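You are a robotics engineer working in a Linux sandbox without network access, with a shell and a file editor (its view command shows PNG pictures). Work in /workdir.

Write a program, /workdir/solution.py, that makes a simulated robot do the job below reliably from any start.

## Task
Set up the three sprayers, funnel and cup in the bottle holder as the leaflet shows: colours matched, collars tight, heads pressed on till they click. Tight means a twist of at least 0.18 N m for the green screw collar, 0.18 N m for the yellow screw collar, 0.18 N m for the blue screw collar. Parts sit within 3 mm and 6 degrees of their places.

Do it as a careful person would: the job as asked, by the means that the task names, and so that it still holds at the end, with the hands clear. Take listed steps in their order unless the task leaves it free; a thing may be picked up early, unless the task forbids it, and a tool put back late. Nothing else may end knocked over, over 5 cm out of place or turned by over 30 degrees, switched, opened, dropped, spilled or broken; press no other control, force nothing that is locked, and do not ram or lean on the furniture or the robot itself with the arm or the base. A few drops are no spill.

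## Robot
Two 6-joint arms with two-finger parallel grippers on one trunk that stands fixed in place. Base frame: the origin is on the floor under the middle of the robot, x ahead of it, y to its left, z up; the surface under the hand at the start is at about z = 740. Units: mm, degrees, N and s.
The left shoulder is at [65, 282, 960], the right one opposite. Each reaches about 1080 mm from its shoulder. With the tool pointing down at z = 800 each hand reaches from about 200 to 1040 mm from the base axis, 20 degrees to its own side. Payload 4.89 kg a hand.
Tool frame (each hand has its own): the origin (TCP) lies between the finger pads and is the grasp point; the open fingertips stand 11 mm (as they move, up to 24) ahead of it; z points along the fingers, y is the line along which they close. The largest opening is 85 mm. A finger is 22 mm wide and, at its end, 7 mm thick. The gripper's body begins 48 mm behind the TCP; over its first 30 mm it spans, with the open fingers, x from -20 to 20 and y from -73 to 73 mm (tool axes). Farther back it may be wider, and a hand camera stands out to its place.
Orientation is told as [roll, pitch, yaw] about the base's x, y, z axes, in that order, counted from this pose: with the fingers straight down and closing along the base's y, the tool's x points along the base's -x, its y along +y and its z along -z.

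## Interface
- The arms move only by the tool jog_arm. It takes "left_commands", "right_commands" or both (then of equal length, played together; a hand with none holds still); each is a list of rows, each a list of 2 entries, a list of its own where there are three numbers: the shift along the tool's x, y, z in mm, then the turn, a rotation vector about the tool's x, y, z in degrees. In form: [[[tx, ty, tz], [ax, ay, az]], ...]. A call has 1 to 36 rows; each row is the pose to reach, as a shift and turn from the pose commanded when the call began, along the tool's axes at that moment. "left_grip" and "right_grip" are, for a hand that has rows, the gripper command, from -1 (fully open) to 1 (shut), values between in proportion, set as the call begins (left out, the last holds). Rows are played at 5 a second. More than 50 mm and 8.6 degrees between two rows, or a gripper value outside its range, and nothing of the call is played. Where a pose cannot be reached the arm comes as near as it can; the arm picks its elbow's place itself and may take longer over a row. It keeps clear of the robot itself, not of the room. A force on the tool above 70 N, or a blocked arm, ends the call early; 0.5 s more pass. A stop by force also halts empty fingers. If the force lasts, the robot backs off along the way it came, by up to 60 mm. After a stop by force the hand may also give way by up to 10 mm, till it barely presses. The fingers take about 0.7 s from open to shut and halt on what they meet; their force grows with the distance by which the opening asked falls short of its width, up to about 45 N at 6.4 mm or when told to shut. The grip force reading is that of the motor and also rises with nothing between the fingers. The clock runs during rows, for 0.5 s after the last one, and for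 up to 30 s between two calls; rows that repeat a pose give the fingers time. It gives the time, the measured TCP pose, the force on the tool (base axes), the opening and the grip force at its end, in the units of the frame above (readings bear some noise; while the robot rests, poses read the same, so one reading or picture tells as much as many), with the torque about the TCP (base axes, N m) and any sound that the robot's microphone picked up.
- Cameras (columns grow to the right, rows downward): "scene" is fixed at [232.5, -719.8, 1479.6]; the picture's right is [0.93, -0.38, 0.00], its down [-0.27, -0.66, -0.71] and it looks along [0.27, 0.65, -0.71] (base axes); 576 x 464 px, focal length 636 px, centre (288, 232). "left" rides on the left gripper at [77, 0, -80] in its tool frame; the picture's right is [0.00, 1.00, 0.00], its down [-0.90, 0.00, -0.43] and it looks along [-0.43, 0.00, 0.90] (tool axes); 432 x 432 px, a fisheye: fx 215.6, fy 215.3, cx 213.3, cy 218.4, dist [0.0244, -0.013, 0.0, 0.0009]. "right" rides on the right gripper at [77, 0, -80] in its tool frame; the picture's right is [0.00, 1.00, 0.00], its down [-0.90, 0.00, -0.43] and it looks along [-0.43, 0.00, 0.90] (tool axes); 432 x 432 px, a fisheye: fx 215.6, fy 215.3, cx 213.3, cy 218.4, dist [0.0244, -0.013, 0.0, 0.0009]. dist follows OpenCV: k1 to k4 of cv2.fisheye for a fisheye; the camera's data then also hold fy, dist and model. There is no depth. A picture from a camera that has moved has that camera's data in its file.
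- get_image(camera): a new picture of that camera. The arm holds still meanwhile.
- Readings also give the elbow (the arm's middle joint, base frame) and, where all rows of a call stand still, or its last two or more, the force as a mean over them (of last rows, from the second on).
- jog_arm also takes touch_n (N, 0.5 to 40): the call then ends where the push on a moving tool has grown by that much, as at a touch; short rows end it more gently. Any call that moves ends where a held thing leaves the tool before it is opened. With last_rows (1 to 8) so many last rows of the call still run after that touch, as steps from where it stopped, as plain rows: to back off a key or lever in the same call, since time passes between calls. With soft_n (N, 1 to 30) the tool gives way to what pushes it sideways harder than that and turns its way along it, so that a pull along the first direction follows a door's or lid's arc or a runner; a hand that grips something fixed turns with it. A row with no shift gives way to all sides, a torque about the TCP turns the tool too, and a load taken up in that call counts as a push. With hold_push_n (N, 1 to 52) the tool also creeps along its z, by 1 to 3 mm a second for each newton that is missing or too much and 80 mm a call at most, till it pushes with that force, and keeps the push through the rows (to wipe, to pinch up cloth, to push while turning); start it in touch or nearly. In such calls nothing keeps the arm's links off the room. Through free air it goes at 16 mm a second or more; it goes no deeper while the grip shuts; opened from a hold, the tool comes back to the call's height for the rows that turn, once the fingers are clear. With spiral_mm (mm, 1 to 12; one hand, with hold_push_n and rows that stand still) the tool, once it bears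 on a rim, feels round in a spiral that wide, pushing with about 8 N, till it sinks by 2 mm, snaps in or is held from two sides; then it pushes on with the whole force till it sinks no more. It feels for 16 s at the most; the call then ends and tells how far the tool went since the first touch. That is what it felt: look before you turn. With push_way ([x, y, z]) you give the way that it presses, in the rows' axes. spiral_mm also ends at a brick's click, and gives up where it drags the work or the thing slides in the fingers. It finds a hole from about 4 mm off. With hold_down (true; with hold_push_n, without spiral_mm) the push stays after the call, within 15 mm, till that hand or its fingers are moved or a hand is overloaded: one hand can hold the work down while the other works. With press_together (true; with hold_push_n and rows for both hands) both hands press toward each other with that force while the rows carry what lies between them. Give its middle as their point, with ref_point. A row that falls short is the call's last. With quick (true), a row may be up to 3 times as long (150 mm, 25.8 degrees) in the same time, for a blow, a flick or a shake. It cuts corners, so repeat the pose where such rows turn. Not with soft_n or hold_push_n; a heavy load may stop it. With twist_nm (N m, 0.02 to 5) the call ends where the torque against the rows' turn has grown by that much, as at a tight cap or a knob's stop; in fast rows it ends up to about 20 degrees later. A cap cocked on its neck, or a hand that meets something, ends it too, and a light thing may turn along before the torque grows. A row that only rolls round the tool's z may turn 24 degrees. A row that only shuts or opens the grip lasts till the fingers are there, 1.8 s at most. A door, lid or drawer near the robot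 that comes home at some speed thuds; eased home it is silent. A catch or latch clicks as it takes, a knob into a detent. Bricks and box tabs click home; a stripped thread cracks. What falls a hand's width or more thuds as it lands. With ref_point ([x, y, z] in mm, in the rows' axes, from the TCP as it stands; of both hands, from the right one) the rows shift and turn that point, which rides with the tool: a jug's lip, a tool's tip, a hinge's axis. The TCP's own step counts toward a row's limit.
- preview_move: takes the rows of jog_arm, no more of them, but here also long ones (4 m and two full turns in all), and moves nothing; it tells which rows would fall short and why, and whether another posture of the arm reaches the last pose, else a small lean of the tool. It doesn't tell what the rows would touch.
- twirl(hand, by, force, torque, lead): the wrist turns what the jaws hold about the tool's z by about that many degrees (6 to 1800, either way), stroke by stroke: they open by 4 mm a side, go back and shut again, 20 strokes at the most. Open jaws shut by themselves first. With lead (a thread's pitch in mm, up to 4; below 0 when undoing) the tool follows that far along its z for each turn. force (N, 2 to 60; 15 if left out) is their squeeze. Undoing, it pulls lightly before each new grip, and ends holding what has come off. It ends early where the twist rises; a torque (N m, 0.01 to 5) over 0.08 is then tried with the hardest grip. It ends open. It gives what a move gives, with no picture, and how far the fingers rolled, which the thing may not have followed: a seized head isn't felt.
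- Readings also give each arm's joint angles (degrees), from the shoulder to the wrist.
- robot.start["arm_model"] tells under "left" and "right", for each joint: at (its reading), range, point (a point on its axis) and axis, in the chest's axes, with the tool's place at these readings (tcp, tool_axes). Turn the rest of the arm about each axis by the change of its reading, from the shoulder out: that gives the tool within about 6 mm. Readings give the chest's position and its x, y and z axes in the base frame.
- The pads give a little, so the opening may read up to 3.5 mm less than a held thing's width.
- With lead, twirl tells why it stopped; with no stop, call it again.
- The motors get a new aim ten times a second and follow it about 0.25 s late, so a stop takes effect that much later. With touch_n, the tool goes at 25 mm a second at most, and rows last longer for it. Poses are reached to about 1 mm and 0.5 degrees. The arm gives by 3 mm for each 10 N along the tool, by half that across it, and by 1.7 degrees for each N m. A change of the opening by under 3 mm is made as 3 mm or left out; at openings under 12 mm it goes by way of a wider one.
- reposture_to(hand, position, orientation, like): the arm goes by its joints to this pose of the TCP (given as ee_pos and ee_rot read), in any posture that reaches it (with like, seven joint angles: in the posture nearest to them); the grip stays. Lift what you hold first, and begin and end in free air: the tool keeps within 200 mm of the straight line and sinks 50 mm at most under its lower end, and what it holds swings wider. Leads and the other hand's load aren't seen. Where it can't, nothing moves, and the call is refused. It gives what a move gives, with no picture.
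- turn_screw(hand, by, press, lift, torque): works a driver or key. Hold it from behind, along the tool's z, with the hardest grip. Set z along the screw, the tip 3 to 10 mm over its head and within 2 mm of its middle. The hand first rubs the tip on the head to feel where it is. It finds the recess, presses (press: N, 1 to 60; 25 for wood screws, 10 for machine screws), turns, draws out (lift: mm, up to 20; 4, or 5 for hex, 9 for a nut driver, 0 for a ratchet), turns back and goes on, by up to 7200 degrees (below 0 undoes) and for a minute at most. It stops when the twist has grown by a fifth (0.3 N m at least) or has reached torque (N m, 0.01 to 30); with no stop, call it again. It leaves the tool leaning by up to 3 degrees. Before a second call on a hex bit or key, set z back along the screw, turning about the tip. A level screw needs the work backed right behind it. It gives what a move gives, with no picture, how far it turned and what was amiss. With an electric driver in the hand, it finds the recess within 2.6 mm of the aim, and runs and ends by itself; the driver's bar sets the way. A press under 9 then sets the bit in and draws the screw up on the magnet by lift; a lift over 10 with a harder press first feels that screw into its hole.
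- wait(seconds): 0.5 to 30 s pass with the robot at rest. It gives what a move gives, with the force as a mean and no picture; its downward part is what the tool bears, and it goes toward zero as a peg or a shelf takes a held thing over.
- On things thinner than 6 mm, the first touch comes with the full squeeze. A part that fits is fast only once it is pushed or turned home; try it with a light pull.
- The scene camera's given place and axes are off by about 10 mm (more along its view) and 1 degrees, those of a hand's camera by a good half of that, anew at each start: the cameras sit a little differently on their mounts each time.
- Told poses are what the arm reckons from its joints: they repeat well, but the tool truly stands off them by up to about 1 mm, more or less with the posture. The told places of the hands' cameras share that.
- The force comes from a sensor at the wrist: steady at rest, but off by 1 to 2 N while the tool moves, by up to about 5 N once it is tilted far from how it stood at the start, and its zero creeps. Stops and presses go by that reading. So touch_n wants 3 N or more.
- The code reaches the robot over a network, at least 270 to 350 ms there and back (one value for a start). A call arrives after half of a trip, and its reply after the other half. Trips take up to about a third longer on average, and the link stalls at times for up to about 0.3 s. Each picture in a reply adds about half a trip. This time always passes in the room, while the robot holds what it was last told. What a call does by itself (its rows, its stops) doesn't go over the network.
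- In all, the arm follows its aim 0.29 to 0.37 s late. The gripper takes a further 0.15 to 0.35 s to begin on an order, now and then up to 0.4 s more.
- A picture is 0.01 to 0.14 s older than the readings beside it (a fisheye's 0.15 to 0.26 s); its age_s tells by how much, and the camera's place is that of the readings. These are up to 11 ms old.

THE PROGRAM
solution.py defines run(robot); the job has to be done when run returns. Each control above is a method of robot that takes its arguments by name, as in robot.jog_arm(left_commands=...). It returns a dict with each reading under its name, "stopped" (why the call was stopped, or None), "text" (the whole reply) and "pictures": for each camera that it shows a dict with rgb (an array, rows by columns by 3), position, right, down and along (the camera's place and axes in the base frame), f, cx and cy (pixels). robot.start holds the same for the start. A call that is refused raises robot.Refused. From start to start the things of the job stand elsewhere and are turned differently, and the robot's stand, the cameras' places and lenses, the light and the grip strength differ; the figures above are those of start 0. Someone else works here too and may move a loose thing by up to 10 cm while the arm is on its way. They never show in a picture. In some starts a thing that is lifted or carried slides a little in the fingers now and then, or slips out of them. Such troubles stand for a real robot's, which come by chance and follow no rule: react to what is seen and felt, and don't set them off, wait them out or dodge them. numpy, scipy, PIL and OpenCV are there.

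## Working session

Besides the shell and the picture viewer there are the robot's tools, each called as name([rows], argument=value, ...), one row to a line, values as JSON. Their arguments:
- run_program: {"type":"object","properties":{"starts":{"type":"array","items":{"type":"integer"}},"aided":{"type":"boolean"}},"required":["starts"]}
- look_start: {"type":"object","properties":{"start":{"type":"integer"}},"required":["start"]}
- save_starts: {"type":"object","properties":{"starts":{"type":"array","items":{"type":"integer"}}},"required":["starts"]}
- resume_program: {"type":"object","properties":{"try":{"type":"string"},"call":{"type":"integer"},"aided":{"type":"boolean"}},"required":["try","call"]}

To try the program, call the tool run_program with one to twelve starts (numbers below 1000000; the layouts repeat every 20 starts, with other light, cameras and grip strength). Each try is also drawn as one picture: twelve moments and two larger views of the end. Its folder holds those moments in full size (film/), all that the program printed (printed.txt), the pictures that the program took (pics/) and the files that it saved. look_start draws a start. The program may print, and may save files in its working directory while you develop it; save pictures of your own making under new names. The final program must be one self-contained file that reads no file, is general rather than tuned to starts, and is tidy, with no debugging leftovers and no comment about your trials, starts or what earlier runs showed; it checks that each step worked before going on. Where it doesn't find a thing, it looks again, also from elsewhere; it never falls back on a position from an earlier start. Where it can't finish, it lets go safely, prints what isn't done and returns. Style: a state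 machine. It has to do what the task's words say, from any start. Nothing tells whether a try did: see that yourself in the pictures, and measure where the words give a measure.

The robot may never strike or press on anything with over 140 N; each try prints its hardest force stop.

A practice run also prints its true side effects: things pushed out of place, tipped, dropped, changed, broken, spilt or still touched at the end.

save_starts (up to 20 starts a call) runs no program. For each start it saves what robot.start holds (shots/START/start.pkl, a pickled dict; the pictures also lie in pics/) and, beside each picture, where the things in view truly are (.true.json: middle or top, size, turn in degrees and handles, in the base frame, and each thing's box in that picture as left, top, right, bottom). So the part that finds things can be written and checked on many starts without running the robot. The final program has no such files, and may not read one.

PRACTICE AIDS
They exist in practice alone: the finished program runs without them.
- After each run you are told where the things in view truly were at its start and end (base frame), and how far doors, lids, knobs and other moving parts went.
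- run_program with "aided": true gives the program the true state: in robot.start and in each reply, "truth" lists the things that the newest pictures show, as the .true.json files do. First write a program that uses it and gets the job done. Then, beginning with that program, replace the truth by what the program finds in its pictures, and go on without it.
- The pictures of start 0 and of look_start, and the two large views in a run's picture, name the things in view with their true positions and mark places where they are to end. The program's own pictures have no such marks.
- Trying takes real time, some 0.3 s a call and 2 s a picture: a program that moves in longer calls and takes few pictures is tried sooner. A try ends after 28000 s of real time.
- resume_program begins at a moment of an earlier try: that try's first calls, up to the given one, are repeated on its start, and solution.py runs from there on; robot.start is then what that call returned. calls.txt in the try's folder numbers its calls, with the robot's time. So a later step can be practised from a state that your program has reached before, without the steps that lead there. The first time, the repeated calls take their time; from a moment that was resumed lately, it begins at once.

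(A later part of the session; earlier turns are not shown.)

```bash
cd /workdir && cat dev/src/60_plan.py; cat dev/short.py dev/rl.py dev/ed.py
```

```text
# ---------------------------------------------------------------- choosing grasps and routes

FINGER_ROOM, HOVER, STEEPEST = 15, 65.0, 56.0
AWKWARD, DETOUR = 2.5, 4.0  # the cost of a move that is better avoided, and that of setting a part down on the way


@dataclass
class Place:
    """Somewhere to put a part."""
    poses: np.ndarray  # any of these will do
    cost: float = 0.0
    depth: float = 0.0  # how far the part goes in
    final: bool = False


@dataclass
class Plan:
    """How a part is to be moved."""
    cost: float
    arm: Arm = None
    hold: Hold = None
    grasp: np.ndarray = None  # the tool's pose in the part's frame
    start: np.ndarray = None
    goal: np.ndarray = None
    place: Place = None

    @property
    def opening(self):
        return min(self.hold.width + FINGER_ROOM, WIDEST)


def likenesses(part, pose):
    """The poses in which the part looks as it does in this one."""
    if not part.sides and not upright(pose) and not upright(pose @ frame(rotation=DOWN)):
        pose = pose @ frame(rotation=turn(heading(pose[2, :3]) * Z))
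    return np.array([pose @ spin for spin in spins(1, step=360 / part.sides if part.sides else 15.0)])


def final_place(world, part):
    return Place(likenesses(part, world.seat(part)), 0.0, part.kind.entry - part.kind.seat, True)


def places_between(world, arms, part):
    """Where the part can be stood up, or at least laid down in the open, to be taken anew."""
    def around(rotation, yaws):
        return np.array([frame(spot) @ resting(part.shape, turn(yaw * Z) @ rotation) for spot in spots for yaw in yaws])

    def handy(point):
        return any(arm.reaches(point) and arm.reaches(world.seat(part)[:3, 3]) for arm in arms)

    spots = world.free_spots(part, handy)
    places = [Place(around(turn(side) @ spin[:3, :3], (135, 180, 225) if part.sides != 1 else range(0, 360, 45)), 2 * DETOUR)
              for side in part.kind.lying for spin in spins(1, step=360 if part.sides == 1 else 180)]
    if part.kind.stands:
        places.append(Place(around(np.eye(3), range(0, 360, 15)), DETOUR))
    pegs = [peg.pose @ spin for peg in world.pegs if handy(peg.middle) for spin in spins(1, PEG_HEIGHT)
            if not world.touches(apply(peg.pose @ spin, part.shape.skin), part, peg)] if part.kind is HEADS else []
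    return places + [Place(np.array(pegs), DETOUR, 12.0)] * bool(pegs)


def grasp_on(part, hold, pitch, poses):
    """The tool's pose on a part, so deep that its fingertips just clear what the part rests on in each of the poses.

    Returns the pose and how poor the grip is, or None if the pads would not cover the hold.
    """
    rotation = turn(hold.azimuth * Z) @ turn(pitch * Y) @ DOWN
    across, depth = (grid.ravel() for grid in np.meshgrid(np.arange(-7, 8), np.arange(hold.depth, 2.4, -0.5)))
    fits = np.ones(len(depth), bool)
    for pose in poses:
        up = pose[2, :3] @ rotation
        room = hold.depth if upright(pose) else pose[2, :3] @ hold.middle - (part.shape.points @ pose[2, :3]).min() - 1.2
        fits &= 11 * abs(up[0]) - across * up[0] - depth * up[2] + (hold.width / 2 + 7) * abs(up[1]) <= room + 0.3
    if not fits.any():
        return None
    flaws = np.where(fits, (hold.depth - depth + 1.2 * np.abs(across)) / 12, np.inf)
    best = flaws.argmin()
    tool = frame(hold.middle + rotation @ (across[best], 0, depth[best] - finger_reach(hold.width)), rotation)
    clear = hand_shape(int(hold.width) + 4).gap(apply(invert(tool), part.shape.skin)).min() > 0
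    return (tool, flaws[best]) if clear else None


def leans(poses, rotation):
    """For each pose of a part: how far from straight down a tool with this rotation on it points (inf if unfit)."""
    tools = poses[:, 2, :3] @ rotation
    angles = np.degrees(np.arccos(np.clip(-tools[:, 2], -1, 1)))
    return np.where((angles < STEEPEST) & (np.abs(tools[:, 1]) < 0.6), angles, np.inf)


def easiest(world, part, plan, poses, limit):
    """Of these poses of the part, the one to which the hand comes down most easily, and what that costs."""
    arm, best = plan.arm, (limit, None)
    costs = [lean / 30 + (max(arm.strain(pose @ plan.grasp), arm.strain(shifted(pose @ plan.grasp, 110 * Z)))
                          if lean / 30 < limit else np.inf) for pose, lean in zip(poses, leans(poses, plan.grasp[:3, :3]))]
    for index in np.argsort(costs):
        if costs[index] >= best[0]:
            break
        body = arm.body(poses[index] @ plan.grasp, plan.opening)
        if not world.touches(body, part):
            cost = costs[index] + world.crowding(np.vstack([body + up * Z for up in (9, 25, 45, 75, 110)]), 10, part)
            best = min(best, (cost, poses[index]), key=lambda choice: choice[0])
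    return best if best[1] is not None else (np.inf, None)


def plan_move(world, arms, part, places):
    """The cheapest way to take the part to one of the places; the tool leans only where it has to."""
    starts, options = likenesses(part, part.pose), []
    for place, (rank, hold), pitch in itertools.product(places, enumerate(part.kind.holds), range(-174, 181, 6)):
        rotation = turn(hold.azimuth * Z) @ turn(pitch * Y) @ DOWN
        ends = [(angles.min(), poses[angles.argmin()]) for poses in (starts, place.poses) for angles in [leans(poses, rotation)]]
        if np.isfinite(ends[0][0] + ends[1][0]) and (made := grasp_on(part, hold, pitch, [pose for _, pose in ends])):
            cost = place.cost + made[1] + 1.0 * (hold.middle != part.kind.holds[0].middle) + abs(ends[0][0] - ends[1][0]) / 100
            options += [(cost + (ends[0][0] + ends[1][0]) / 30, Plan(cost, arm, hold, made[0], place=place)) for arm in arms]
    best = Plan(np.inf)
    for least, plan in sorted(options, key=lambda option: option[0]):
        if least >= best.cost:
            break
        taking, plan.start = easiest(world, part, plan, starts, best.cost - plan.cost)
        if np.isfinite(taking):
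            putting, plan.goal = easiest(world, part, plan, plan.place.poses, best.cost - plan.cost - taking)
            plan.cost += taking + putting
            best = min(best, plan, key=lambda plan: plan.cost)
    return best


def plan_next(world, arms, due):
    """Of the parts that are due, the one to move next, and how; or another one that has to get out of the way first."""
    def direct(world, part):
        return plan_move(world, arms, part, [final_place(world, part)])

    def aside(part):
        return plan_move(world, arms, part, places_between(world, arms, part))

    for part in world.parts if due[0].kind is BOTTLES else ():
        if part.kind in (RINGS, COLLARS) and not part.tries and direct(world.ahead(part), part).cost > AWKWARD:
            if np.isfinite((plan := aside(part)).cost):
                return part, plan
    plans = {}
    for part in due:
        if (blocker := world.blocker(part)) is None:
            plans[part] = direct(world, part)
            if plans[part].cost > DETOUR:
                plans[part] = min(plans[part], aside(part), key=lambda plan: plan.cost)
        elif blocker not in due or world.blocker(blocker) is not None:
            plans[blocker] = aside(blocker)
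    return min(plans.items(), key=lambda item: item[1].cost - 10 * (not upright(item[0].pose)))


def plan_route(world, arm, goal, load=None, held=None):
    """Waypoints up, across and down to the goal; a load goes no higher than it takes to pass everything with room to spare."""
    ends, best = [arm.aim, goal if load is None else shifted(goal, 20 * Z)], (np.inf, [])
    count = int(max(np.linalg.norm((goal - arm.aim)[:3, 3]) / 24, abs(arm.roll(goal) - arm.roll(arm.aim)) / 6,
                    distance_between(arm.aim, goal)[1] / 6)) + 2
    lowest = max(min(pose[2, 3] for pose in ends), TABLE + 170 if load is None else 0)
    for level in np.arange(lowest, max(lowest, 1100) + 1, 15):
        start, end = (shifted(pose, max(level - pose[2, 3], 0) * Z) for pose in ends)
        way = [arm.between(start, end, share) for share in np.linspace(0, 1, count)]
        swept = [arm.body(pose, arm.opening)[::2] for pose in way]
        swept += [apply(pose @ held, load.shape.skin) for pose in way if load is not None]
        crowding = world.crowding(np.vstack(swept), 22, load)
        cost = min(crowding, 1e4 - level) + level / 300 + 1e4 * sum(np.isinf(arm.strain(pose)) for pose in way)
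        best = min(best, (cost, way), key=lambda route: route[0])
        if crowding == 0:
            break
    return best[1] + [goal]
import sys,re
# short.py log [from] [to] : compact view
L=open(sys.argv[1]).read().split('\n'); a=int(sys.argv[2]) if len(sys.argv)>2 else 0; b=int(sys.argv[3]) if len(sys.argv)>3 else 10**9; n=0
for l in L:
    m=re.match(r'\s+#(\d+)',l)
    if m: n=int(m.group(1))
    if a<=n<=b:
        l=l.replace('jog_arm ','').replace('the force on the tool changed by as much as was asked','TOUCH').replace("'",'').replace(', ',',')
        l=re.sub(r"; the commanded pose now lies on the row.s line[^|]*",'',l.replace('rows line',"row's line")); l=re.sub(r' T \[[^\]]*\]','',l) if 'twirl' not in l else l
        l=re.sub(r'(left|right) joints allow[^\]]*\]','',l); l=re.sub(r'stopped in row \d+ \(\w+ hand\): ','STOP ',l); l=re.sub(r'(\.\d\d)\d+',r'\1',l)
        print(l[:400])
import sys,glob,pickle,time; sys.path.insert(0,'/workdir/dev')
from lib import *
np.set_printoptions(precision=2,suppress=True,linewidth=200)
def ps(T): return np.round(T[:3,3],1),np.round(turn_vector(T[:3,:3]),1)
def tname(p): return {'funnel':'small red funnel','cup':'dosing cup'}.get(p.name,'dip tube' if getattr(p,'kind',None) is TUBES else p.name)
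def load_run(d,n=None):
    """views, records, world as of the last saved state at or before call n (the first if None)"""
    R=pickle.load(open(d+'/pics.pkl','rb')); fs=sorted(glob.glob(d+'/state*.pkl'))
    f=fs[0] if n is None else [f for f in fs if int(f[-7:-4])<=n][-1]
    S=pickle.load(open(f,'rb')); cams={k:Camera(c,t,2.) for k,(c,t) in S['cams'].items()}
    V=[View(r['picture'],cams[r['side']],r['opening']) for r in R]
    W=World()
    for t in [W.holder]+W.stands+W.parts:
        t.pose,t.missing,done=S['things'][t.name]
        if done is not None: t.done=done
    W.leaflets=[Thing('leaflet',LEAFLET,p,missing=False) for p in S['leaflets']]
    W.note_pegs()
    if 'pegs' in S: W.pegs=[Thing('peg',PEG,p,missing=False) for p in S['pegs']]
    return V,R,W
class Dummy:
    start={h+'_'+k:v for h in('left','right') for k,v in(('ee_pos',[450,450*(1 if h=='left' else -1),1100]),('ee_rot',[0,0,0]),('opening',85))}
def draw(v,items,scale=2,centre=None,half=None):
    im=cv2.resize(v.rgb[...,::-1],None,fx=scale,fy=scale,interpolation=cv2.INTER_CUBIC)
    for shape,pose,*col in items:
        pts,_,_=shape.outline(apply(invert(pose),v.eye),2.0)
        for q in v.project(apply(pose,pts)): cv2.circle(im,tuple(np.round((q+.5)*scale-.5).astype(int).tolist()),0,col[0] if col else (255,0,255),-1)
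    if centre is not None:
        c=(v.project(np.array(centre,float))*scale).round().astype(int); h=half*scale
        im=cv2.copyMakeBorder(im,h,h,h,h,cv2.BORDER_CONSTANT); c=np.clip(c,0,432*scale); im=im[c[1]:c[1]+2*h,c[0]:c[0]+2*h]
    return im
def grid(ims,cols,path):
    ims=list(ims); ims+=[np.zeros_like(ims[0])]*(-len(ims)%cols)
    cv2.imwrite(path,np.vstack([np.hstack(ims[k:k+cols]) for k in range(0,len(ims),cols)]))
def sub(f,a,b,n=1):
    f='/workdir/dev/src/'+f if '/' not in f else f
    s=open(f).read(); assert s.count(a)>=1,(f,a); assert n==0 or s.count(a)==1,('many',f,a); open(f,'w').write(s.replace(a,b))
def between(f,a,b,new):
    f='/workdir/dev/src/'+f
    s=open(f).read(); i=s.index(a); j=s.index(b,i) if b else len(s); open(f,'w').write(s[:i]+new+s[j:])
```

run_program(starts=[3,4,7,8,10,11], aided=true)

```text
start 3: the program ran to its end; ended at 1570 s after 461 calls; force stops 0; side effects: none; picture: runs/014_start3/film.png
truly, at the start (base frame, mm): green bottle middle [766.0, 58.0, 800.0], turned -78.0 degrees; green neck ring middle [515.0, 97.0, 745.0], turned -97.0 degrees; dip tube middle [681.0, 304.0, 811.0], turned -86.0 degrees; yellow bottle middle [886.0, 324.0, 800.0], turned -9.0 degrees; yellow neck ring middle [392.0, 152.0, 745.0], turned 24.0 degrees; dip tube middle [738.0, 308.0, 811.0], turned -86.0 degrees; blue bottle middle [764.0, 208.0, 800.0], turned -32.0 degrees; blue neck ring middle [591.0, 166.0, 745.0], turned -94.0 degrees; dip tube middle [795.0, 312.0, 811.0], turned -86.0 degrees; dosing cup middle [391.0, -274.0, 768.0], turned -44.0 degrees; small red funnel middle [594.0, 290.0, 771.0], turned -50.0 degrees; green screw collar middle [477.0, -59.0, 757.0], turned -131.0 degrees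; green spray head middle [681.0, -229.0, 796.0], turned -96.0 degrees; yellow screw collar middle [436.0, -120.0, 757.0], turned 80.0 degrees; yellow spray head middle [532.0, -213.0, 796.0], turned -96.0 degrees; blue screw collar middle [479.0, 166.0, 757.0], turned -87.0 degrees
truly, at the end (base frame, mm): green bottle middle [680.0, 90.0, 806.0], turned -88.0 degrees; green neck ring middle [680.0, 90.0, 849.0], turned -94.0 degrees; yellow bottle middle [680.0, 0.0, 806.0], turned 2.0 degrees; yellow neck ring middle [680.0, 0.0, 849.0], turned 34.0 degrees; blue bottle middle [679.0, -89.0, 806.0], turned 0.0 degrees; blue neck ring middle [679.0, -89.0, 849.0], turned -138.0 degrees; dosing cup middle [613.0, 45.0, 774.0], turned -6.0 degrees; small red funnel middle [613.0, -45.0, 782.0], turned -166.0 degrees; green screw collar middle [680.0, 90.0, 874.0], turned -134.0 degrees; green spray head middle [680.0, 79.0, 897.0], turned -90.0 degrees; yellow screw collar middle [680.0, 0.0, 874.0], turned 62.0 degrees; yellow spray head middle [680.0, -11.0, 897.0], turned -91.0 degrees; blue screw collar middle [679.0, -89.0, 880.0], turned -119.0 degrees; blue spray head middle [607.0, -221.0, 796.0], turned -96.0 degrees; vacuum motor unit middle [580.0, -450.0, 808.0], turned -90.0 degrees; new filter middle [500.0, -560.0, 770.0], turned -90.0 degrees
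The funnel is not in the fingers.
The cup is no longer where it was.
The yellow neck ring is not in the fingers.
solution.py:691: RuntimeWarning: invalid value encountered in divide
  kernel = (inside / max(inside.sum(), 1) - around / around.sum()).reshape(cells.shape[:3]).astype(np.float32)
GAVE UP the blue dip tube was not found
The sprayer set is complete.

start 4: the program ran to its end; ended at 1703 s after 556 calls; force stops 0; side effects: none; picture: runs/014_start4/film.png
truly, at the start (base frame, mm): green bottle middle [765.0, 187.0, 800.0], turned 117.0 degrees; green neck ring middle [419.0, 327.0, 745.0], turned 59.0 degrees; dip tube middle [658.0, 350.0, 811.0], turned -90.0 degrees; yellow bottle middle [880.0, 354.0, 800.0], turned 97.0 degrees; yellow neck ring middle [480.0, 171.0, 745.0], turned 161.0 degrees; dip tube middle [715.0, 350.0, 811.0], turned -90.0 degrees; blue bottle middle [341.0, 180.0, 800.0], turned 79.0 degrees; blue neck ring middle [509.0, -89.0, 745.0], turned 19.0 degrees; dip tube middle [772.0, 350.0, 811.0], turned -90.0 degrees; dosing cup middle [519.0, 104.0, 768.0], turned -155.0 degrees; small red funnel middle [568.0, 370.0, 771.0], turned -37.0 degrees; green screw collar middle [515.0, 29.0, 757.0], turned -81.0 degrees; green spray head middle [661.0, -177.0, 796.0], turned -84.0 degrees; yellow screw collar middle [407.0, 18.0, 757.0], turned 158.0 degrees; yellow spray head middle [511.0, -192.0, 796.0], turned -84.0 degrees; blue screw collar middle [434.0, 93.0, 757.0], turned -148.0 degrees
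truly, at the end (base frame, mm): green bottle middle [681.0, 140.0, 806.0], turned 91.0 degrees; green neck ring middle [681.0, 140.0, 849.0], turned 44.0 degrees; yellow bottle middle [680.0, 50.0, 806.0], turned 92.0 degrees; yellow neck ring middle [680.0, 49.0, 849.0], turned 47.0 degrees; blue bottle middle [680.0, -40.0, 806.0], turned 91.0 degrees; blue neck ring middle [679.0, -39.0, 849.0], turned -11.0 degrees; dosing cup middle [612.0, 95.0, 774.0], turned -156.0 degrees; small red funnel middle [613.0, 5.0, 782.0], turned 45.0 degrees; green screw collar middle [681.0, 140.0, 874.0], turned -56.0 degrees; green spray head middle [681.0, 130.0, 897.0], turned -90.0 degrees; yellow screw collar middle [680.0, 50.0, 874.0], turned -57.0 degrees; yellow spray head middle [680.0, 39.0, 897.0], turned -90.0 degrees; blue screw collar middle [680.0, -40.0, 874.0], turned -180.0 degrees; blue spray head middle [680.0, -51.0, 897.0], turned -90.0 degrees; vacuum motor unit middle [580.0, -400.0, 808.0], turned -90.0 degrees; new filter middle [500.0, -510.0, 770.0], turned -90.0 degrees
The funnel is not in the fingers.
The yellow neck ring is not in the fingers.
The green dip tube is not in the fingers.
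solution.py:691: RuntimeWarning: invalid value encountered in divide
  kernel = (inside / max(inside.sum(), 1) - around / around.sum()).reshape(cells.shape[:3]).astype(np.float32)
The green screw collar is not in the fingers.
The yellow screw collar is not in the fingers.
The blue screw collar is not in the fingers.
The blue spray head is not in the fingers.
The sprayer set is complete.

start 7: the program ran to its end; ended at 2119 s after 565 calls; force stops 0; side effects: none; picture: runs/014_start7/film.png
truly, at the start (base frame, mm): green bottle middle [797.0, 185.0, 800.0], turned 4.0 degrees; green neck ring middle [615.0, 186.0, 745.0], turned -12.0 degrees; dip tube middle [816.0, 352.0, 811.0], turned -108.0 degrees; yellow bottle middle [683.0, 304.0, 800.0], turned 40.0 degrees; yellow neck ring middle [565.0, -116.0, 745.0], turned 140.0 degrees; dip tube middle [870.0, 334.0, 811.0], turned -108.0 degrees; blue bottle middle [795.0, 45.0, 800.0], turned 113.0 degrees; blue neck ring middle [416.0, -118.0, 745.0], turned 119.0 degrees; dip tube middle [925.0, 317.0, 811.0], turned -108.0 degrees; dosing cup middle [467.0, -207.0, 768.0], turned -98.0 degrees; small red funnel middle [539.0, 186.0, 771.0], turned -80.0 degrees; green screw collar middle [612.0, -25.0, 757.0], turned 140.0 degrees; green spray head middle [820.0, -168.0, 796.0], turned -78.0 degrees; yellow screw collar middle [422.0, 179.0, 757.0], turned -34.0 degrees; yellow spray head middle [673.0, -200.0, 796.0], turned -78.0 degrees; blue screw collar middle [550.0, -193.0, 757.0], turned -11.0 degrees
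truly, at the end (base frame, mm): green bottle middle [730.0, 141.0, 806.0], turned 0.0 degrees; green neck ring middle [729.0, 141.0, 849.0], turned -12.0 degrees; dip tube middle [730.0, 141.0, 816.0], turned -135.0 degrees; yellow bottle middle [731.0, 50.0, 806.0], turned -90.0 degrees; yellow neck ring middle [730.0, 50.0, 849.0], turned 152.0 degrees; dip tube middle [839.0, 147.0, 748.0], turned -166.0 degrees; blue bottle middle [730.0, -39.0, 806.0], turned 89.0 degrees; blue neck ring middle [730.0, -39.0, 849.0], turned 104.0 degrees; dip tube middle [810.0, 166.0, 748.0], turned 177.0 degrees; dosing cup middle [662.0, 96.0, 774.0], turned -83.0 degrees; small red funnel middle [663.0, 5.0, 782.0], turned -95.0 degrees; green screw collar middle [691.0, 37.0, 796.0], turned -139.0 degrees; green spray head middle [820.0, -168.0, 796.0], turned -78.0 degrees; yellow screw collar middle [422.0, 179.0, 757.0], turned -34.0 degrees; yellow spray head middle [673.0, -200.0, 796.0], turned -78.0 degrees; blue screw collar middle [550.0, -193.0, 757.0], turned -11.0 degrees
The green bottle is not in the fingers.
The yellow bottle is not in the fingers.
The yellow dip tube is not in the fingers.
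solution.py:691: RuntimeWarning: invalid value encountered in divide
  kernel = (inside / max(inside.sum(), 1) - around / around.sum()).reshape(cells.shape[:3]).astype(np.float32)
GAVE UP the yellow dip tube was not found
The blue dip tube is not in the fingers.
GAVE UP the blue dip tube was not found
The green screw collar is not in the fingers.
GAVE UP the green screw collar cannot be brought to its place
The sprayer set is complete.

start 8: the program ran to its end; ended at 1692 s after 487 calls; force stops 0; side effects: none; picture: runs/014_start8/film.png
truly, at the start (base frame, mm): green bottle middle [514.0, 181.0, 800.0], turned -85.0 degrees; green neck ring middle [812.0, 92.0, 745.0], turned -142.0 degrees; dip tube middle [702.0, 317.0, 811.0], turned -66.0 degrees; yellow bottle middle [787.0, 187.0, 800.0], turned 17.0 degrees; yellow neck ring middle [470.0, 350.0, 745.0], turned 173.0 degrees; dip tube middle [754.0, 341.0, 811.0], turned -66.0 degrees; blue bottle middle [615.0, 194.0, 800.0], turned -148.0 degrees; blue neck ring middle [551.0, 62.0, 745.0], turned 38.0 degrees; dip tube middle [806.0, 365.0, 811.0], turned -66.0 degrees; dosing cup middle [535.0, -311.0, 768.0], turned -3.0 degrees; small red funnel middle [442.0, 151.0, 771.0], turned 179.0 degrees; green screw collar middle [797.0, -108.0, 757.0], turned 26.0 degrees; green spray head middle [801.0, -220.0, 796.0], turned -94.0 degrees; yellow screw collar middle [501.0, -39.0, 757.0], turned -41.0 degrees; yellow spray head middle [652.0, -211.0, 796.0], turned -94.0 degrees; blue screw collar middle [490.0, -127.0, 757.0], turned -95.0 degrees
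truly, at the end (base frame, mm): green bottle middle [730.0, 140.0, 806.0], turned -90.0 degrees; green neck ring middle [730.0, 139.0, 849.0], turned -144.0 degrees; yellow bottle middle [730.0, 51.0, 806.0], turned 1.0 degrees; yellow neck ring middle [730.0, 51.0, 849.0], turned 144.0 degrees; blue bottle middle [730.0, -41.0, 806.0], turned -179.0 degrees; blue neck ring middle [729.0, -41.0, 849.0], turned 28.0 degrees; dip tube middle [849.0, 73.0, 748.0], turned 160.0 degrees; dosing cup middle [663.0, 94.0, 774.0], turned 27.0 degrees; small red funnel middle [663.0, 5.0, 782.0], turned 164.0 degrees; green screw collar middle [797.0, -108.0, 757.0], turned 26.0 degrees; green spray head middle [802.0, -220.0, 796.0], turned -94.0 degrees; yellow screw collar middle [730.0, 51.0, 874.0], turned -45.0 degrees; yellow spray head middle [730.0, 40.0, 897.0], turned -90.0 degrees; blue screw collar middle [730.0, -41.0, 874.0], turned 90.0 degrees; blue spray head middle [730.0, -51.0, 897.0], turned -89.0 degrees; new filter middle [550.0, -510.0, 770.0], turned -90.0 degrees
The funnel is not in the fingers.
The green dip tube is not in the fingers.
solution.py:691: RuntimeWarning: invalid value encountered in divide
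  kernel = (inside / max(inside.sum(), 1) - around / around.sum()).reshape(cells.shape[:3]).astype(np.float32)
GAVE UP the green dip tube was not found
The blue screw collar is not in the fingers.
The yellow spray head has slid in the fingers.
The sprayer set is complete.

start 10: the program ran to its end; ended at 1217 s after 377 calls; force stops 0; side effects: none; picture: runs/014_start10/film.png
truly, at the start (base frame, mm): green bottle middle [461.0, 49.0, 800.0], turned 162.0 degrees; green neck ring middle [503.0, -64.0, 745.0], turned -102.0 degrees; dip tube middle [606.0, 279.0, 811.0], turned -77.0 degrees; yellow bottle middle [761.0, -25.0, 800.0], turned 21.0 degrees; yellow neck ring middle [387.0, 21.0, 745.0], turned 73.0 degrees; dip tube middle [661.0, 293.0, 811.0], turned -77.0 degrees; blue bottle middle [795.0, 276.0, 800.0], turned 162.0 degrees; blue neck ring middle [383.0, -93.0, 745.0], turned 148.0 degrees; dip tube middle [717.0, 306.0, 811.0], turned -77.0 degrees; dosing cup middle [399.0, -221.0, 768.0], turned 135.0 degrees; small red funnel middle [553.0, 176.0, 771.0], turned 65.0 degrees; green screw collar middle [755.0, -269.0, 757.0], turned 24.0 degrees; green spray head middle [662.0, -240.0, 796.0], turned -105.0 degrees; yellow screw collar middle [535.0, 105.0, 757.0], turned -29.0 degrees; yellow spray head middle [517.0, -202.0, 796.0], turned -105.0 degrees; blue screw collar middle [717.0, 157.0, 757.0], turned -164.0 degrees
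truly, at the end (base frame, mm): green bottle middle [680.0, 90.0, 806.0], turned -179.0 degrees; green neck ring middle [680.0, 89.0, 849.0], turned -87.0 degrees; yellow bottle middle [679.0, 0.0, 806.0], turned 0.0 degrees; yellow neck ring middle [679.0, 0.0, 849.0], turned 77.0 degrees; blue bottle middle [680.0, -90.0, 806.0], turned -178.0 degrees; blue neck ring middle [680.0, -90.0, 849.0], turned 138.0 degrees; dosing cup middle [613.0, 44.0, 774.0], turned 151.0 degrees; small red funnel middle [613.0, -45.0, 782.0], turned 48.0 degrees; green screw collar middle [680.0, 90.0, 874.0], turned 110.0 degrees; green spray head middle [680.0, 79.0, 897.0], turned -89.0 degrees; yellow screw collar middle [679.0, 0.0, 874.0], turned -63.0 degrees; yellow spray head middle [679.0, -10.0, 897.0], turned -90.0 degrees; blue screw collar middle [680.0, -90.0, 874.0], turned -137.0 degrees; blue spray head middle [680.0, -101.0, 897.0], turned -89.0 degrees; vacuum motor unit middle [580.0, -450.0, 808.0], turned -90.0 degrees; new filter middle [500.0, -560.0, 770.0], turned -90.0 degrees
The yellow neck ring is not in the fingers.
The yellow dip tube is not in the fingers.
solution.py:691: RuntimeWarning: invalid value encountered in divide
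  kernel = (inside / max(inside.sum(), 1) - around / around.sum()).reshape(cells.shape[:3]).astype(np.float32)
The green spray head is not in the fingers.
The sprayer set is complete.

start 11: the program ran to its end; ended at 1524 s after 459 calls; force stops 0; side effects: none; picture: runs/014_start11/film.png
truly, at the start (base frame, mm): green bottle middle [759.0, -33.0, 800.0], turned -90.0 degrees; green neck ring middle [502.0, 326.0, 745.0], turned -20.0 degrees; dip tube middle [661.0, 289.0, 811.0], turned -72.0 degrees; yellow bottle middle [387.0, 191.0, 800.0], turned -155.0 degrees; yellow neck ring middle [493.0, 155.0, 745.0], turned -84.0 degrees; dip tube middle [716.0, 306.0, 811.0], turned -72.0 degrees; blue bottle middle [414.0, 278.0, 800.0], turned -140.0 degrees; blue neck ring middle [761.0, 198.0, 745.0], turned 98.0 degrees; dip tube middle [770.0, 323.0, 811.0], turned -72.0 degrees; dosing cup middle [557.0, -325.0, 768.0], turned 136.0 degrees; small red funnel middle [427.0, -83.0, 771.0], turned -159.0 degrees; green screw collar middle [479.0, -284.0, 757.0], turned 155.0 degrees; green spray head middle [773.0, -194.0, 796.0], turned -88.0 degrees; yellow screw collar middle [318.0, -106.0, 757.0], turned -5.0 degrees; yellow spray head middle [623.0, -200.0, 796.0], turned -88.0 degrees; blue screw collar middle [737.0, 56.0, 757.0], turned 130.0 degrees
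truly, at the end (base frame, mm): green bottle middle [679.0, 90.0, 806.0], turned -90.0 degrees; green neck ring middle [679.0, 89.0, 849.0], turned -36.0 degrees; dip tube middle [680.0, -90.0, 816.0], turned -104.0 degrees; yellow bottle middle [680.0, 1.0, 806.0], turned 180.0 degrees; yellow neck ring middle [680.0, 1.0, 849.0], turned -99.0 degrees; dip tube middle [749.0, 262.0, 748.0], turned -76.0 degrees; blue bottle middle [680.0, -90.0, 806.0], turned 91.0 degrees; blue neck ring middle [679.0, -90.0, 849.0], turned 70.0 degrees; dip tube middle [679.0, 90.0, 816.0], turned -88.0 degrees; dosing cup middle [613.0, 46.0, 774.0], turned 133.0 degrees; small red funnel middle [613.0, -45.0, 782.0], turned 116.0 degrees; green screw collar middle [665.0, 43.0, 797.0], turned 143.0 degrees; green spray head middle [771.0, -194.0, 796.0], turned -87.0 degrees; yellow screw collar middle [318.0, -106.0, 757.0], turned -5.0 degrees; yellow spray head middle [621.0, -200.0, 796.0], turned -87.0 degrees; blue screw collar middle [680.0, -90.0, 874.0], turned 127.0 degrees
The funnel is not in the fingers.
The cup is not in the fingers.
The blue bottle is not in the fingers.
The yellow dip tube is not in the fingers.
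solution.py:691: RuntimeWarning: invalid value encountered in divide
  kernel = (inside / max(inside.sum(), 1) - around / around.sum()).reshape(cells.shape[:3]).astype(np.float32)
GAVE UP the yellow dip tube was not found
The green screw collar is not in the fingers.
GAVE UP the green screw collar cannot be brought to its place
The sprayer set is complete.
```

```bash
cd /workdir && for s in 3 4 7 8 10 11; do echo == $s; grep -E "DROPPED|PRINT|^SEARCH" runs/014_start$s/log.txt | cut -c1-150 | tr '\n' ';' ; echo; done; ls runs/014_start3
```

```text
== 3
DROPPED funnel [611.4 -21.7 812.3];   PRINT The funnel is not in the fingers.;SEARCH funnel cpu 59;   PRINT The cup is no longer where it was.;SEARCH cup cpu 71;   PRINT The yellow neck ring is not in the fingers.;SEARCH yellow neck ring cpu 79;SEARCH blue screw collar cpu 87;SEARCH blue dip tube cpu 102;   PRINT GAVE UP the blue dip tube was not found;   PRINT The sprayer set is complete.;
== 4
DROPPED funnel [591.1 164.8 829.8];   PRINT The funnel is not in the fingers.;SEARCH funnel cpu 57;SEARCH funnel cpu 88;SEARCH funnel cpu 102;DROPPED yellow neck ring [678.1  50.  881.9];   PRINT The yellow neck ring is not in the fingers.;SEARCH yellow neck ring cpu 119;DROPPED green dip tube [713.1 349.9 885.8];   PRINT The green dip tube is not in the fingers.;SEARCH green dip tube cpu 128;DROPPED green screw collar [562.2  62.3 853.6];   PRINT The green screw collar is not in the fingers.;SEARCH green screw collar cpu 146;DROPPED yellow screw collar [657.7  48.1 899.6];   PRINT The yellow screw collar is not in the fingers.;SEARCH yellow screw collar cpu 165;DROPPED blue screw collar [583.1  12.8 867.9];   PRINT The blue screw collar is not in the fingers.;SEARCH blue screw collar cpu 220;DROPPED blue spray head [ 607.3 -139.2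  840.6];   PRINT The blue spray head is not in the fingers.;SEARCH blue spray head cpu 227;   PRINT The sprayer set is complete.;
== 7
DROPPED green bottle [730.5 140.4 794.3];   PRINT The green bottle is not in the fingers.;SEARCH green bottle cpu 60;SEARCH green bottle cpu 109;DROPPED yellow bottle [712.  142.6 889.2];   PRINT The yellow bottle is not in the fingers.;SEARCH yellow bottle cpu 128;SEARCH yellow bottle cpu 165;DROPPED yellow dip tube [750.5  92.1 897.9];   PRINT The yellow dip tube is not in the fingers.;SEARCH yellow dip tube cpu 189;   PRINT GAVE UP the yellow dip tube was not found;DROPPED blue dip tube [869.6 219.  889.7];   PRINT The blue dip tube is not in the fingers.;SEARCH blue dip tube cpu 375;   PRINT GAVE UP the blue dip tube was not found;DROPPED green screw collar [730.6 140.1 910.5];   PRINT The green screw collar is not in the fingers.;SEARCH green screw collar cpu 595;   PRINT GAVE UP the green screw collar cannot be brought to its place;   PRINT The sprayer set is complete.;
== 8
DROPPED funnel [607.8  40.6 829.4];   PRINT The funnel is not in the fingers.;SEARCH funnel cpu 57;DROPPED green dip tube [729.6 139.9 881.3];   PRINT The green dip tube is not in the fingers.;SEARCH green dip tube cpu 79;   PRINT GAVE UP the green dip tube was not found;DROPPED blue screw collar [729.6 -40.6 910.7];   PRINT The blue screw collar is not in the fingers.;SEARCH blue screw collar cpu 262;   PRINT The yellow spray head has slid in the fingers.;   PRINT The sprayer set is complete.;
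== 10
DROPPED yellow neck ring [470.4  14.  807.4];   PRINT The yellow neck ring is not in the fingers.;SEARCH yellow neck ring cpu 69;DROPPED yellow dip tube [661.2 291.9 884.6];   PRINT The yellow dip tube is not in the fingers.;SEARCH yellow dip tube cpu 73;DROPPED green spray head [673.4 -47.6 962.1];   PRINT The green spray head is not in the fingers.;SEARCH green spray head cpu 95;   PRINT The sprayer set is complete.;
== 11
DROPPED funnel [612.4 -44.9 814.3];   PRINT The funnel is not in the fingers.;SEARCH funnel cpu 58;DROPPED cup [605.4  -1.  845.4];   PRINT The cup is not in the fingers.;SEARCH cup cpu 84;DROPPED blue bottle [681.2 -89.4 824.1];   PRINT The blue bottle is not in the fingers.;SEARCH blue bottle cpu 113;DROPPED yellow dip tube [688.7  87.7 896.4];   PRINT The yellow dip tube is not in the fingers.;SEARCH yellow dip tube cpu 122;   PRINT GAVE UP the yellow dip tube was not found;DROPPED green screw collar [669.   69.7 903.2];   PRINT The green screw collar is not in the fingers.;SEARCH green screw collar cpu 313;   PRINT GAVE UP the green screw collar cannot be brought to its place;   PRINT The sprayer set is complete.;
calls.txt
film
film.png
log.txt
pics
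pics.pkl
printed.txt
solution.py
state047.pkl
state057.pkl
state065.pkl
state078.pkl
state081.pkl
state089.pkl
state101.pkl
state115.pkl
state127.pkl
state140.pkl
state152.pkl
state161.pkl
state169.pkl
state182.pkl
state196.pkl
state210.pkl
state223.pkl
state236.pkl
state250.pkl
state256.pkl
state270.pkl
state276.pkl
state290.pkl
state298.pkl
state420.pkl
state436.pkl
state451.pkl
```

View /workdir/runs/014_start11/film.png

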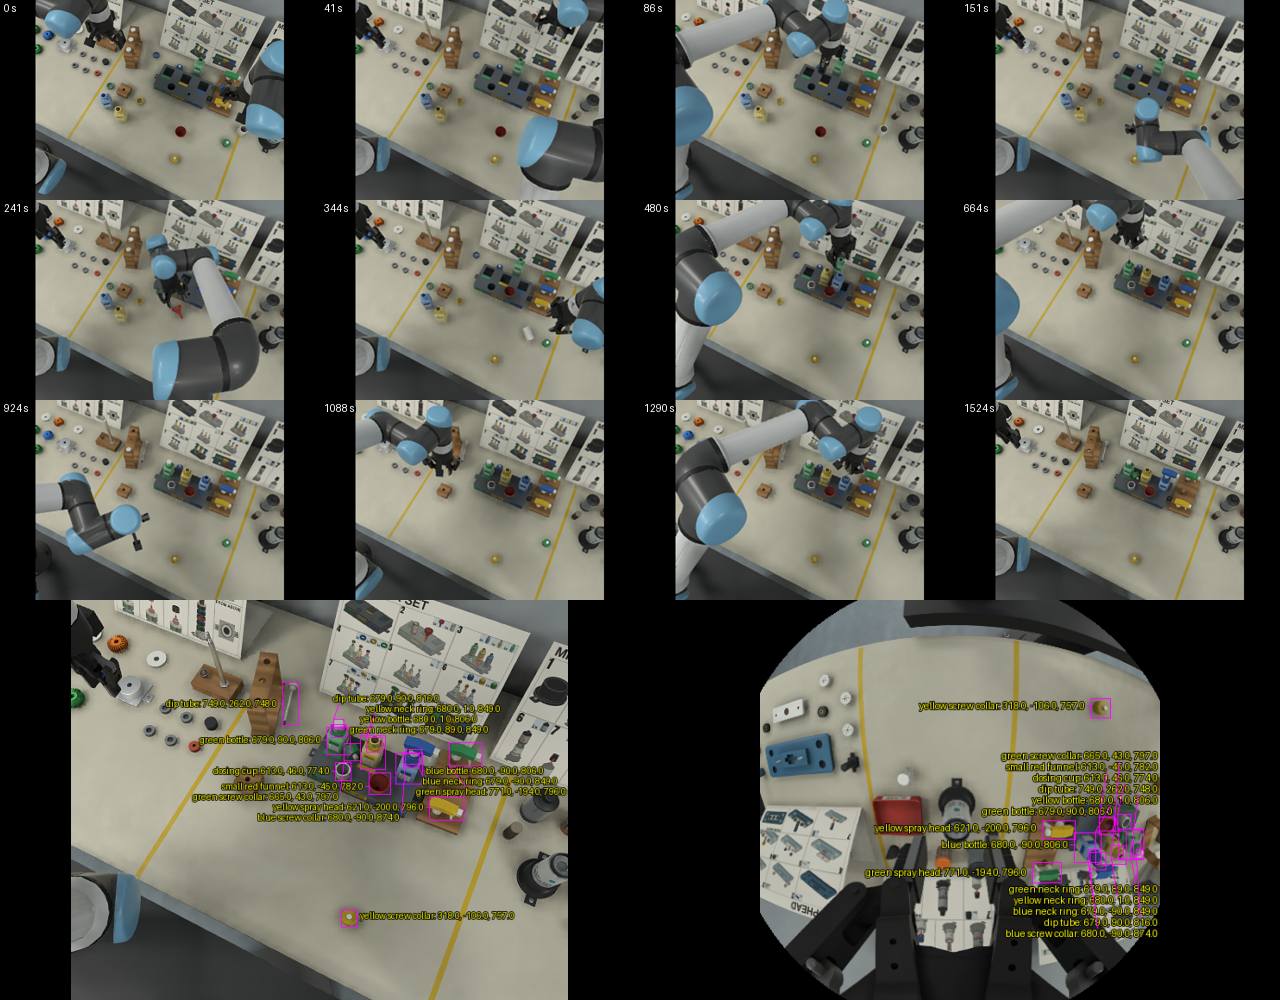

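```bash
cd /workdir && python3 dev/short.py runs/014_start3/log.txt 250 312 | cut -c1-260
```

```text
   #250 picture 86 right
   believed yellow screw collar [679.1   0.5 881.6] tilt 0  truth [680.0,-1.0,880.0] [863.0,898.0] yaw 79.0 tilt 0
CHOOSE yellow screw collar cpu 85
TIGHTEN yellow screw collar cpu 85
   #251 right 4 {right_grip: -0.12} t 664.5 [679.1,0.7,927.2] [0.3,0.1,29.7] F [0.2,0.1,0.4] op 47.6 
   #252 right 7 {touch_n: 6} t 666.9 [679.2,0.6,892.9] [-0.2,0.2,30.2] F [-0.1,-0.1,0.8] op 47.6 
   #253 twirl right 0 {by: 1400,force: 15,torque: 0.25,lead: 3.0} t 730.9 [679.3,0.8,888.0] [-0.1,0.2,3.8] F [0.3,0.1,1.0] T [-0.01,0.06,-0.02] op 48.7 fingers rolled: 725.0 | strokes: 7 | stopped: the twist at the wrist rose to the torque asked for
   #254 right 2 {right_grip: -0.12} t 732.3 [679.3,0.8,888.0] [-0.1,0.2,3.8] F [0.0,0.1,0.5] op 48.7 
   #255 right 4 {} t 734.1 [678.9,0.5,953.1] [-0.1,0.2,3.8] F [0.6,0.2,0.1] op 48.7 
   #256 picture 87 right
   believed yellow screw collar [679.7   1.2 874.6] tilt 0  truth [680.0,0.0,874.0] [857.0,892.0] yaw 62.0 tilt 0
CHOOSE yellow screw collar cpu 85
   plan green screw collar 0.1 left pick [476.9 -58.  768.7] hold 0 leans [0,0] place 0.0 [680.1  90.8 864. ] tilt 0
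APPROACH green screw collar cpu 85
   #257 right 24 {} t 740.7 [450.3,-450.5,1099.9] [0.0,0.0,0.0] F [0.2,0.1,0.0] op 48.7 
   #258 left 14 {left_grip: -0.12} t 745.0 [464.0,173.9,997.6] [0.1,0.1,-22.3] F [-0.2,0.1,0.1] op 48.1 
   #259 left 13 {left_grip: -0.12} t 748.6 [477.0,-57.8,833.5] [0.1,0.1,-29.9] F [-0.8,0.4,0.5] op 48.1 
   #260 picture 88 left
   believed green screw collar [477.  -58.2 757.9] tilt 0  truth [477.0,-59.0,757.0] [740.0,775.0] yaw -131.0 tilt 0
GRIP green screw collar cpu 86
   #261 left 14 {touch_n: 6} t 752.9 [477.7,-58.2,768.9] [0.1,0.0,-29.9] F [-0.6,0.2,0.4] op 48.1 
   #262 left 2 {left_grip: 1.0} t 755.8 [477.7,-58.2,768.5] [0.1,0.0,-29.9] F [-0.8,0.6,0.8] op 32.5 
   #263 picture 89 left
   believed green screw collar [477.  -58.2 757.9] tilt 0  truth [477.0,-58.0,758.0] [740.0,775.0] yaw -131.0 tilt 0
CARRY green screw collar cpu 86
   #264 left 3 {} t 757.9 [477.7,-58.1,799.2] [0.1,0.0,-29.9] F [-0.8,0.1,0.1] op 32.5 
   #265 left 15 {} t 762.0 [681.0,89.9,918.5] [-0.1,-0.1,-15.5] F [-0.8,0.2,0.4] op 32.5 
ALIGN green screw collar cpu 86
   #266 picture 90 left
   believed green screw collar [680.6  90.4 908.5] tilt 0  truth [680.0,90.0,908.0] [890.0,926.0] yaw -117.0 tilt 1
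INSERT green screw collar cpu 86
   #267 left 10 {touch_n: 6} t 765.8 [679.9,91.3,891.1] [-0.1,-0.2,-15.0] F [-0.4,-0.1,1.6] op 32.5 STOP TOUCH
RELEASE green screw collar cpu 86
   #268 left 2 {left_grip: -0.12} t 767.6 [679.9,91.3,891.1] [-0.1,-0.1,-15.0] F [-0.6,0.2,-0.1] op 48.4 
   #269 left 4 {} t 769.4 [680.1,91.0,956.2] [-0.1,-0.2,-15.0] F [-0.7,-0.2,0.4] op 48.4 
CHECK green screw collar cpu 86
   #270 picture 91 left
   believed green screw collar [679.4  91.2 881.6] tilt 0  truth [680.0,91.0,880.0] [863.0,898.0] yaw -117.0 tilt 0
CHOOSE green screw collar cpu 86
TIGHTEN green screw collar cpu 86
   #271 left 4 {left_grip: -0.12} t 771.8 [679.0,91.4,927.2] [0.3,0.2,-15.0] F [-0.2,0.6,0.6] op 48.4 
   #272 left 7 {touch_n: 6} t 774.2 [679.1,91.3,892.4] [-0.1,0.0,-15.0] F [-1.0,0.6,-0.1] op 48.4 
   #273 twirl left 0 {by: 1400,force: 15,torque: 0.25,lead: 3.0} t 838.4 [679.8,90.3,887.0] [0.2,-0.5,19.1] F [-0.3,0.1,0.8] T [-0.02,-0.02,0.0] op 48.7 fingers rolled: 735.0 | strokes: 7 | stopped: the twist at the wrist rose to the torque asked for
   #274 left 2 {left_grip: -0.12} t 839.8 [679.8,90.3,887.0] [0.2,-0.5,19.1] F [-0.8,0.5,0.7] op 48.7 
   #275 left 4 {} t 841.6 [679.9,90.5,951.9] [0.2,-0.5,19.1] F [-0.9,0.1,-0.2] op 48.7 
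   #276 picture 92 left
   believed green screw collar [680.2  90.6 874.6] tilt 0  truth [680.0,90.0,874.0] [857.0,892.0] yaw -134.0 tilt 0
CHOOSE green screw collar cpu 86
   plan blue screw collar 0.17 right pick [478.4 167.  768.7] hold 0 leans [0,0] place 0.0 [680.1 -89.2 864. ] tilt 0
APPROACH blue screw collar cpu 86
   #277 left 21 {} t 847.4 [449.8,449.6,1100.6] [0.0,0.0,0.3] F [-0.5,0.4,-0.2] op 48.7 
   #278 right 16 {right_grip: -0.12} t 851.7 [464.7,-130.5,1001.8] [-0.2,0.2,32.1] F [0.5,-0.3,0.7] op 48.7 
   #279 right 16 {right_grip: -0.12} t 855.9 [477.8,167.7,834.6] [0.3,-0.3,45.0] F [0.7,-0.3,0.6] op 48.7 
   #280 picture 93 right
   believed blue screw collar [478.4 167.2 757.9] tilt 0  truth [479.0,166.0,757.0] [740.0,775.0] yaw -87.0 tilt 0
GRIP blue screw collar cpu 86
   #281 right 15 {touch_n: 6} t 860.4 [478.5,167.2,769.4] [-0.2,-0.1,45.0] F [0.3,0.3,0.6] op 48.7 
   #282 right 2 {right_grip: 1.0} t 862.4 [478.4,167.1,769.3] [-0.2,-0.1,45.0] F [0.4,0.2,0.4] op 32.5 
   #283 picture 94 right
   believed blue screw collar [478.4 167.2 757.9] tilt 0  truth [478.0,166.0,758.0] [740.0,775.0] yaw -87.0 tilt 0
CARRY blue screw collar cpu 86
   #284 right 3 {} t 864.5 [478.3,167.1,799.1] [-0.2,-0.1,45.0] F [0.5,-0.5,0.5] op 32.5 
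   #285 right 17 {} t 869.0 [680.7,-89.0,919.4] [-0.1,0.0,15.1] F [0.7,0.3,0.7] op 32.5 
ALIGN blue screw collar cpu 86
   #286 picture 95 right
   believed blue screw collar [681.6 -88.4 907.9] tilt 0  truth [680.0,-90.0,908.0] [890.0,925.0] yaw -117.0 tilt 0
INSERT blue screw collar cpu 87
   #287 right 10 {touch_n: 6} t 872.9 [680.2,-88.0,889.3] [-0.1,0.0,15.1] F [0.6,-0.2,1.5] op 32.5 STOP TOUCH
RELEASE blue screw collar cpu 87
   #288 right 2 {right_grip: -0.12} t 874.7 [680.2,-88.0,889.3] [-0.1,0.0,15.1] F [0.6,-0.1,0.6] op 48.4 
   #289 right 4 {} t 876.5 [680.1,-87.7,954.3] [-0.1,-0.1,15.1] F [0.6,0.0,-0.1] op 48.4 
CHECK blue screw collar cpu 87
   #290 picture 96 right
   believed blue screw collar [678.4 -88.1 881.6] tilt 0 MISSING truth [679.0,-89.0,880.0] [863.0,898.0] yaw -119.0 tilt 0
CHOOSE blue screw collar cpu 87
SEARCH blue screw collar cpu 87
   #291 right 26 {} t 883.3 [706.0,-40.1,939.1] [-0.4,-15.0,-120.0] F [-0.2,0.1,0.6] op 48.4 
   #292 picture 97 right
   #293 right 15 {} t 887.8 [639.4,-49.4,939.0] [0.3,-14.9,-45.1] F [0.3,0.7,-0.2] op 48.4 
   #294 picture 98 right
   #295 right 20 {} t 893.3 [639.7,-127.1,938.7] [-0.3,-14.9,45.0] F [1.2,0.4,-0.1] op 48.4 
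   #296 picture 99 right
   #297 right 16 {} t 898.0 [705.6,-135.6,938.9] [0.2,-15.0,119.8] F [0.9,0.1,0.6] op 48.4 
   #298 picture 100 right
   believed blue screw collar [679.2 -88.1 880.5] tilt 0  truth [679.0,-89.0,880.0] [863.0,898.0] yaw -119.0 tilt 0
CHOOSE blue screw collar cpu 102
SEARCH blue dip tube cpu 102
   #299 right 23 {} t 918.9 [706.2,-86.6,939.3] [-0.4,7.6,-2.7] F [0.9,-0.5,0.6] op 48.4 
   #300 right 22 {} t 924.3 [707.6,-40.5,938.6] [0.1,-15.1,-120.0] F [0.1,0.2,0.7] op 48.4 
   #301 picture 101 right
   #302 right 15 {} t 928.8 [640.5,-49.2,939.3] [-0.1,-15.2,-44.8] F [0.6,0.9,-0.8] op 48.4 
   #303 picture 102 right
   #304 right 20 {} t 934.5 [640.3,-127.4,938.4] [0.0,-15.0,45.1] F [1.5,0.4,-0.4] op 48.4 
   #305 picture 103 right
   #306 right 16 {} t 939.2 [707.6,-135.9,938.9] [0.0,-15.1,119.7] F [1.2,-0.4,0.7] op 48.4 
   #307 picture 104 right
   #308 right 23 {} t 959.7 [671.5,-108.3,953.8] [-0.6,7.4,-3.1] F [1.1,-0.1,0.8] op 48.4 
   #309 right 22 {} t 965.1 [637.6,-82.2,939.3] [0.0,-15.0,-119.9] F [-0.1,0.3,0.5] op 48.4 
   #310 picture 105 right
   #311 right 15 {} t 969.7 [570.6,-90.9,939.3] [-0.1,-14.8,-44.8] F [0.5,0.3,-0.5] op 48.4 
   #312 picture 106 right
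```

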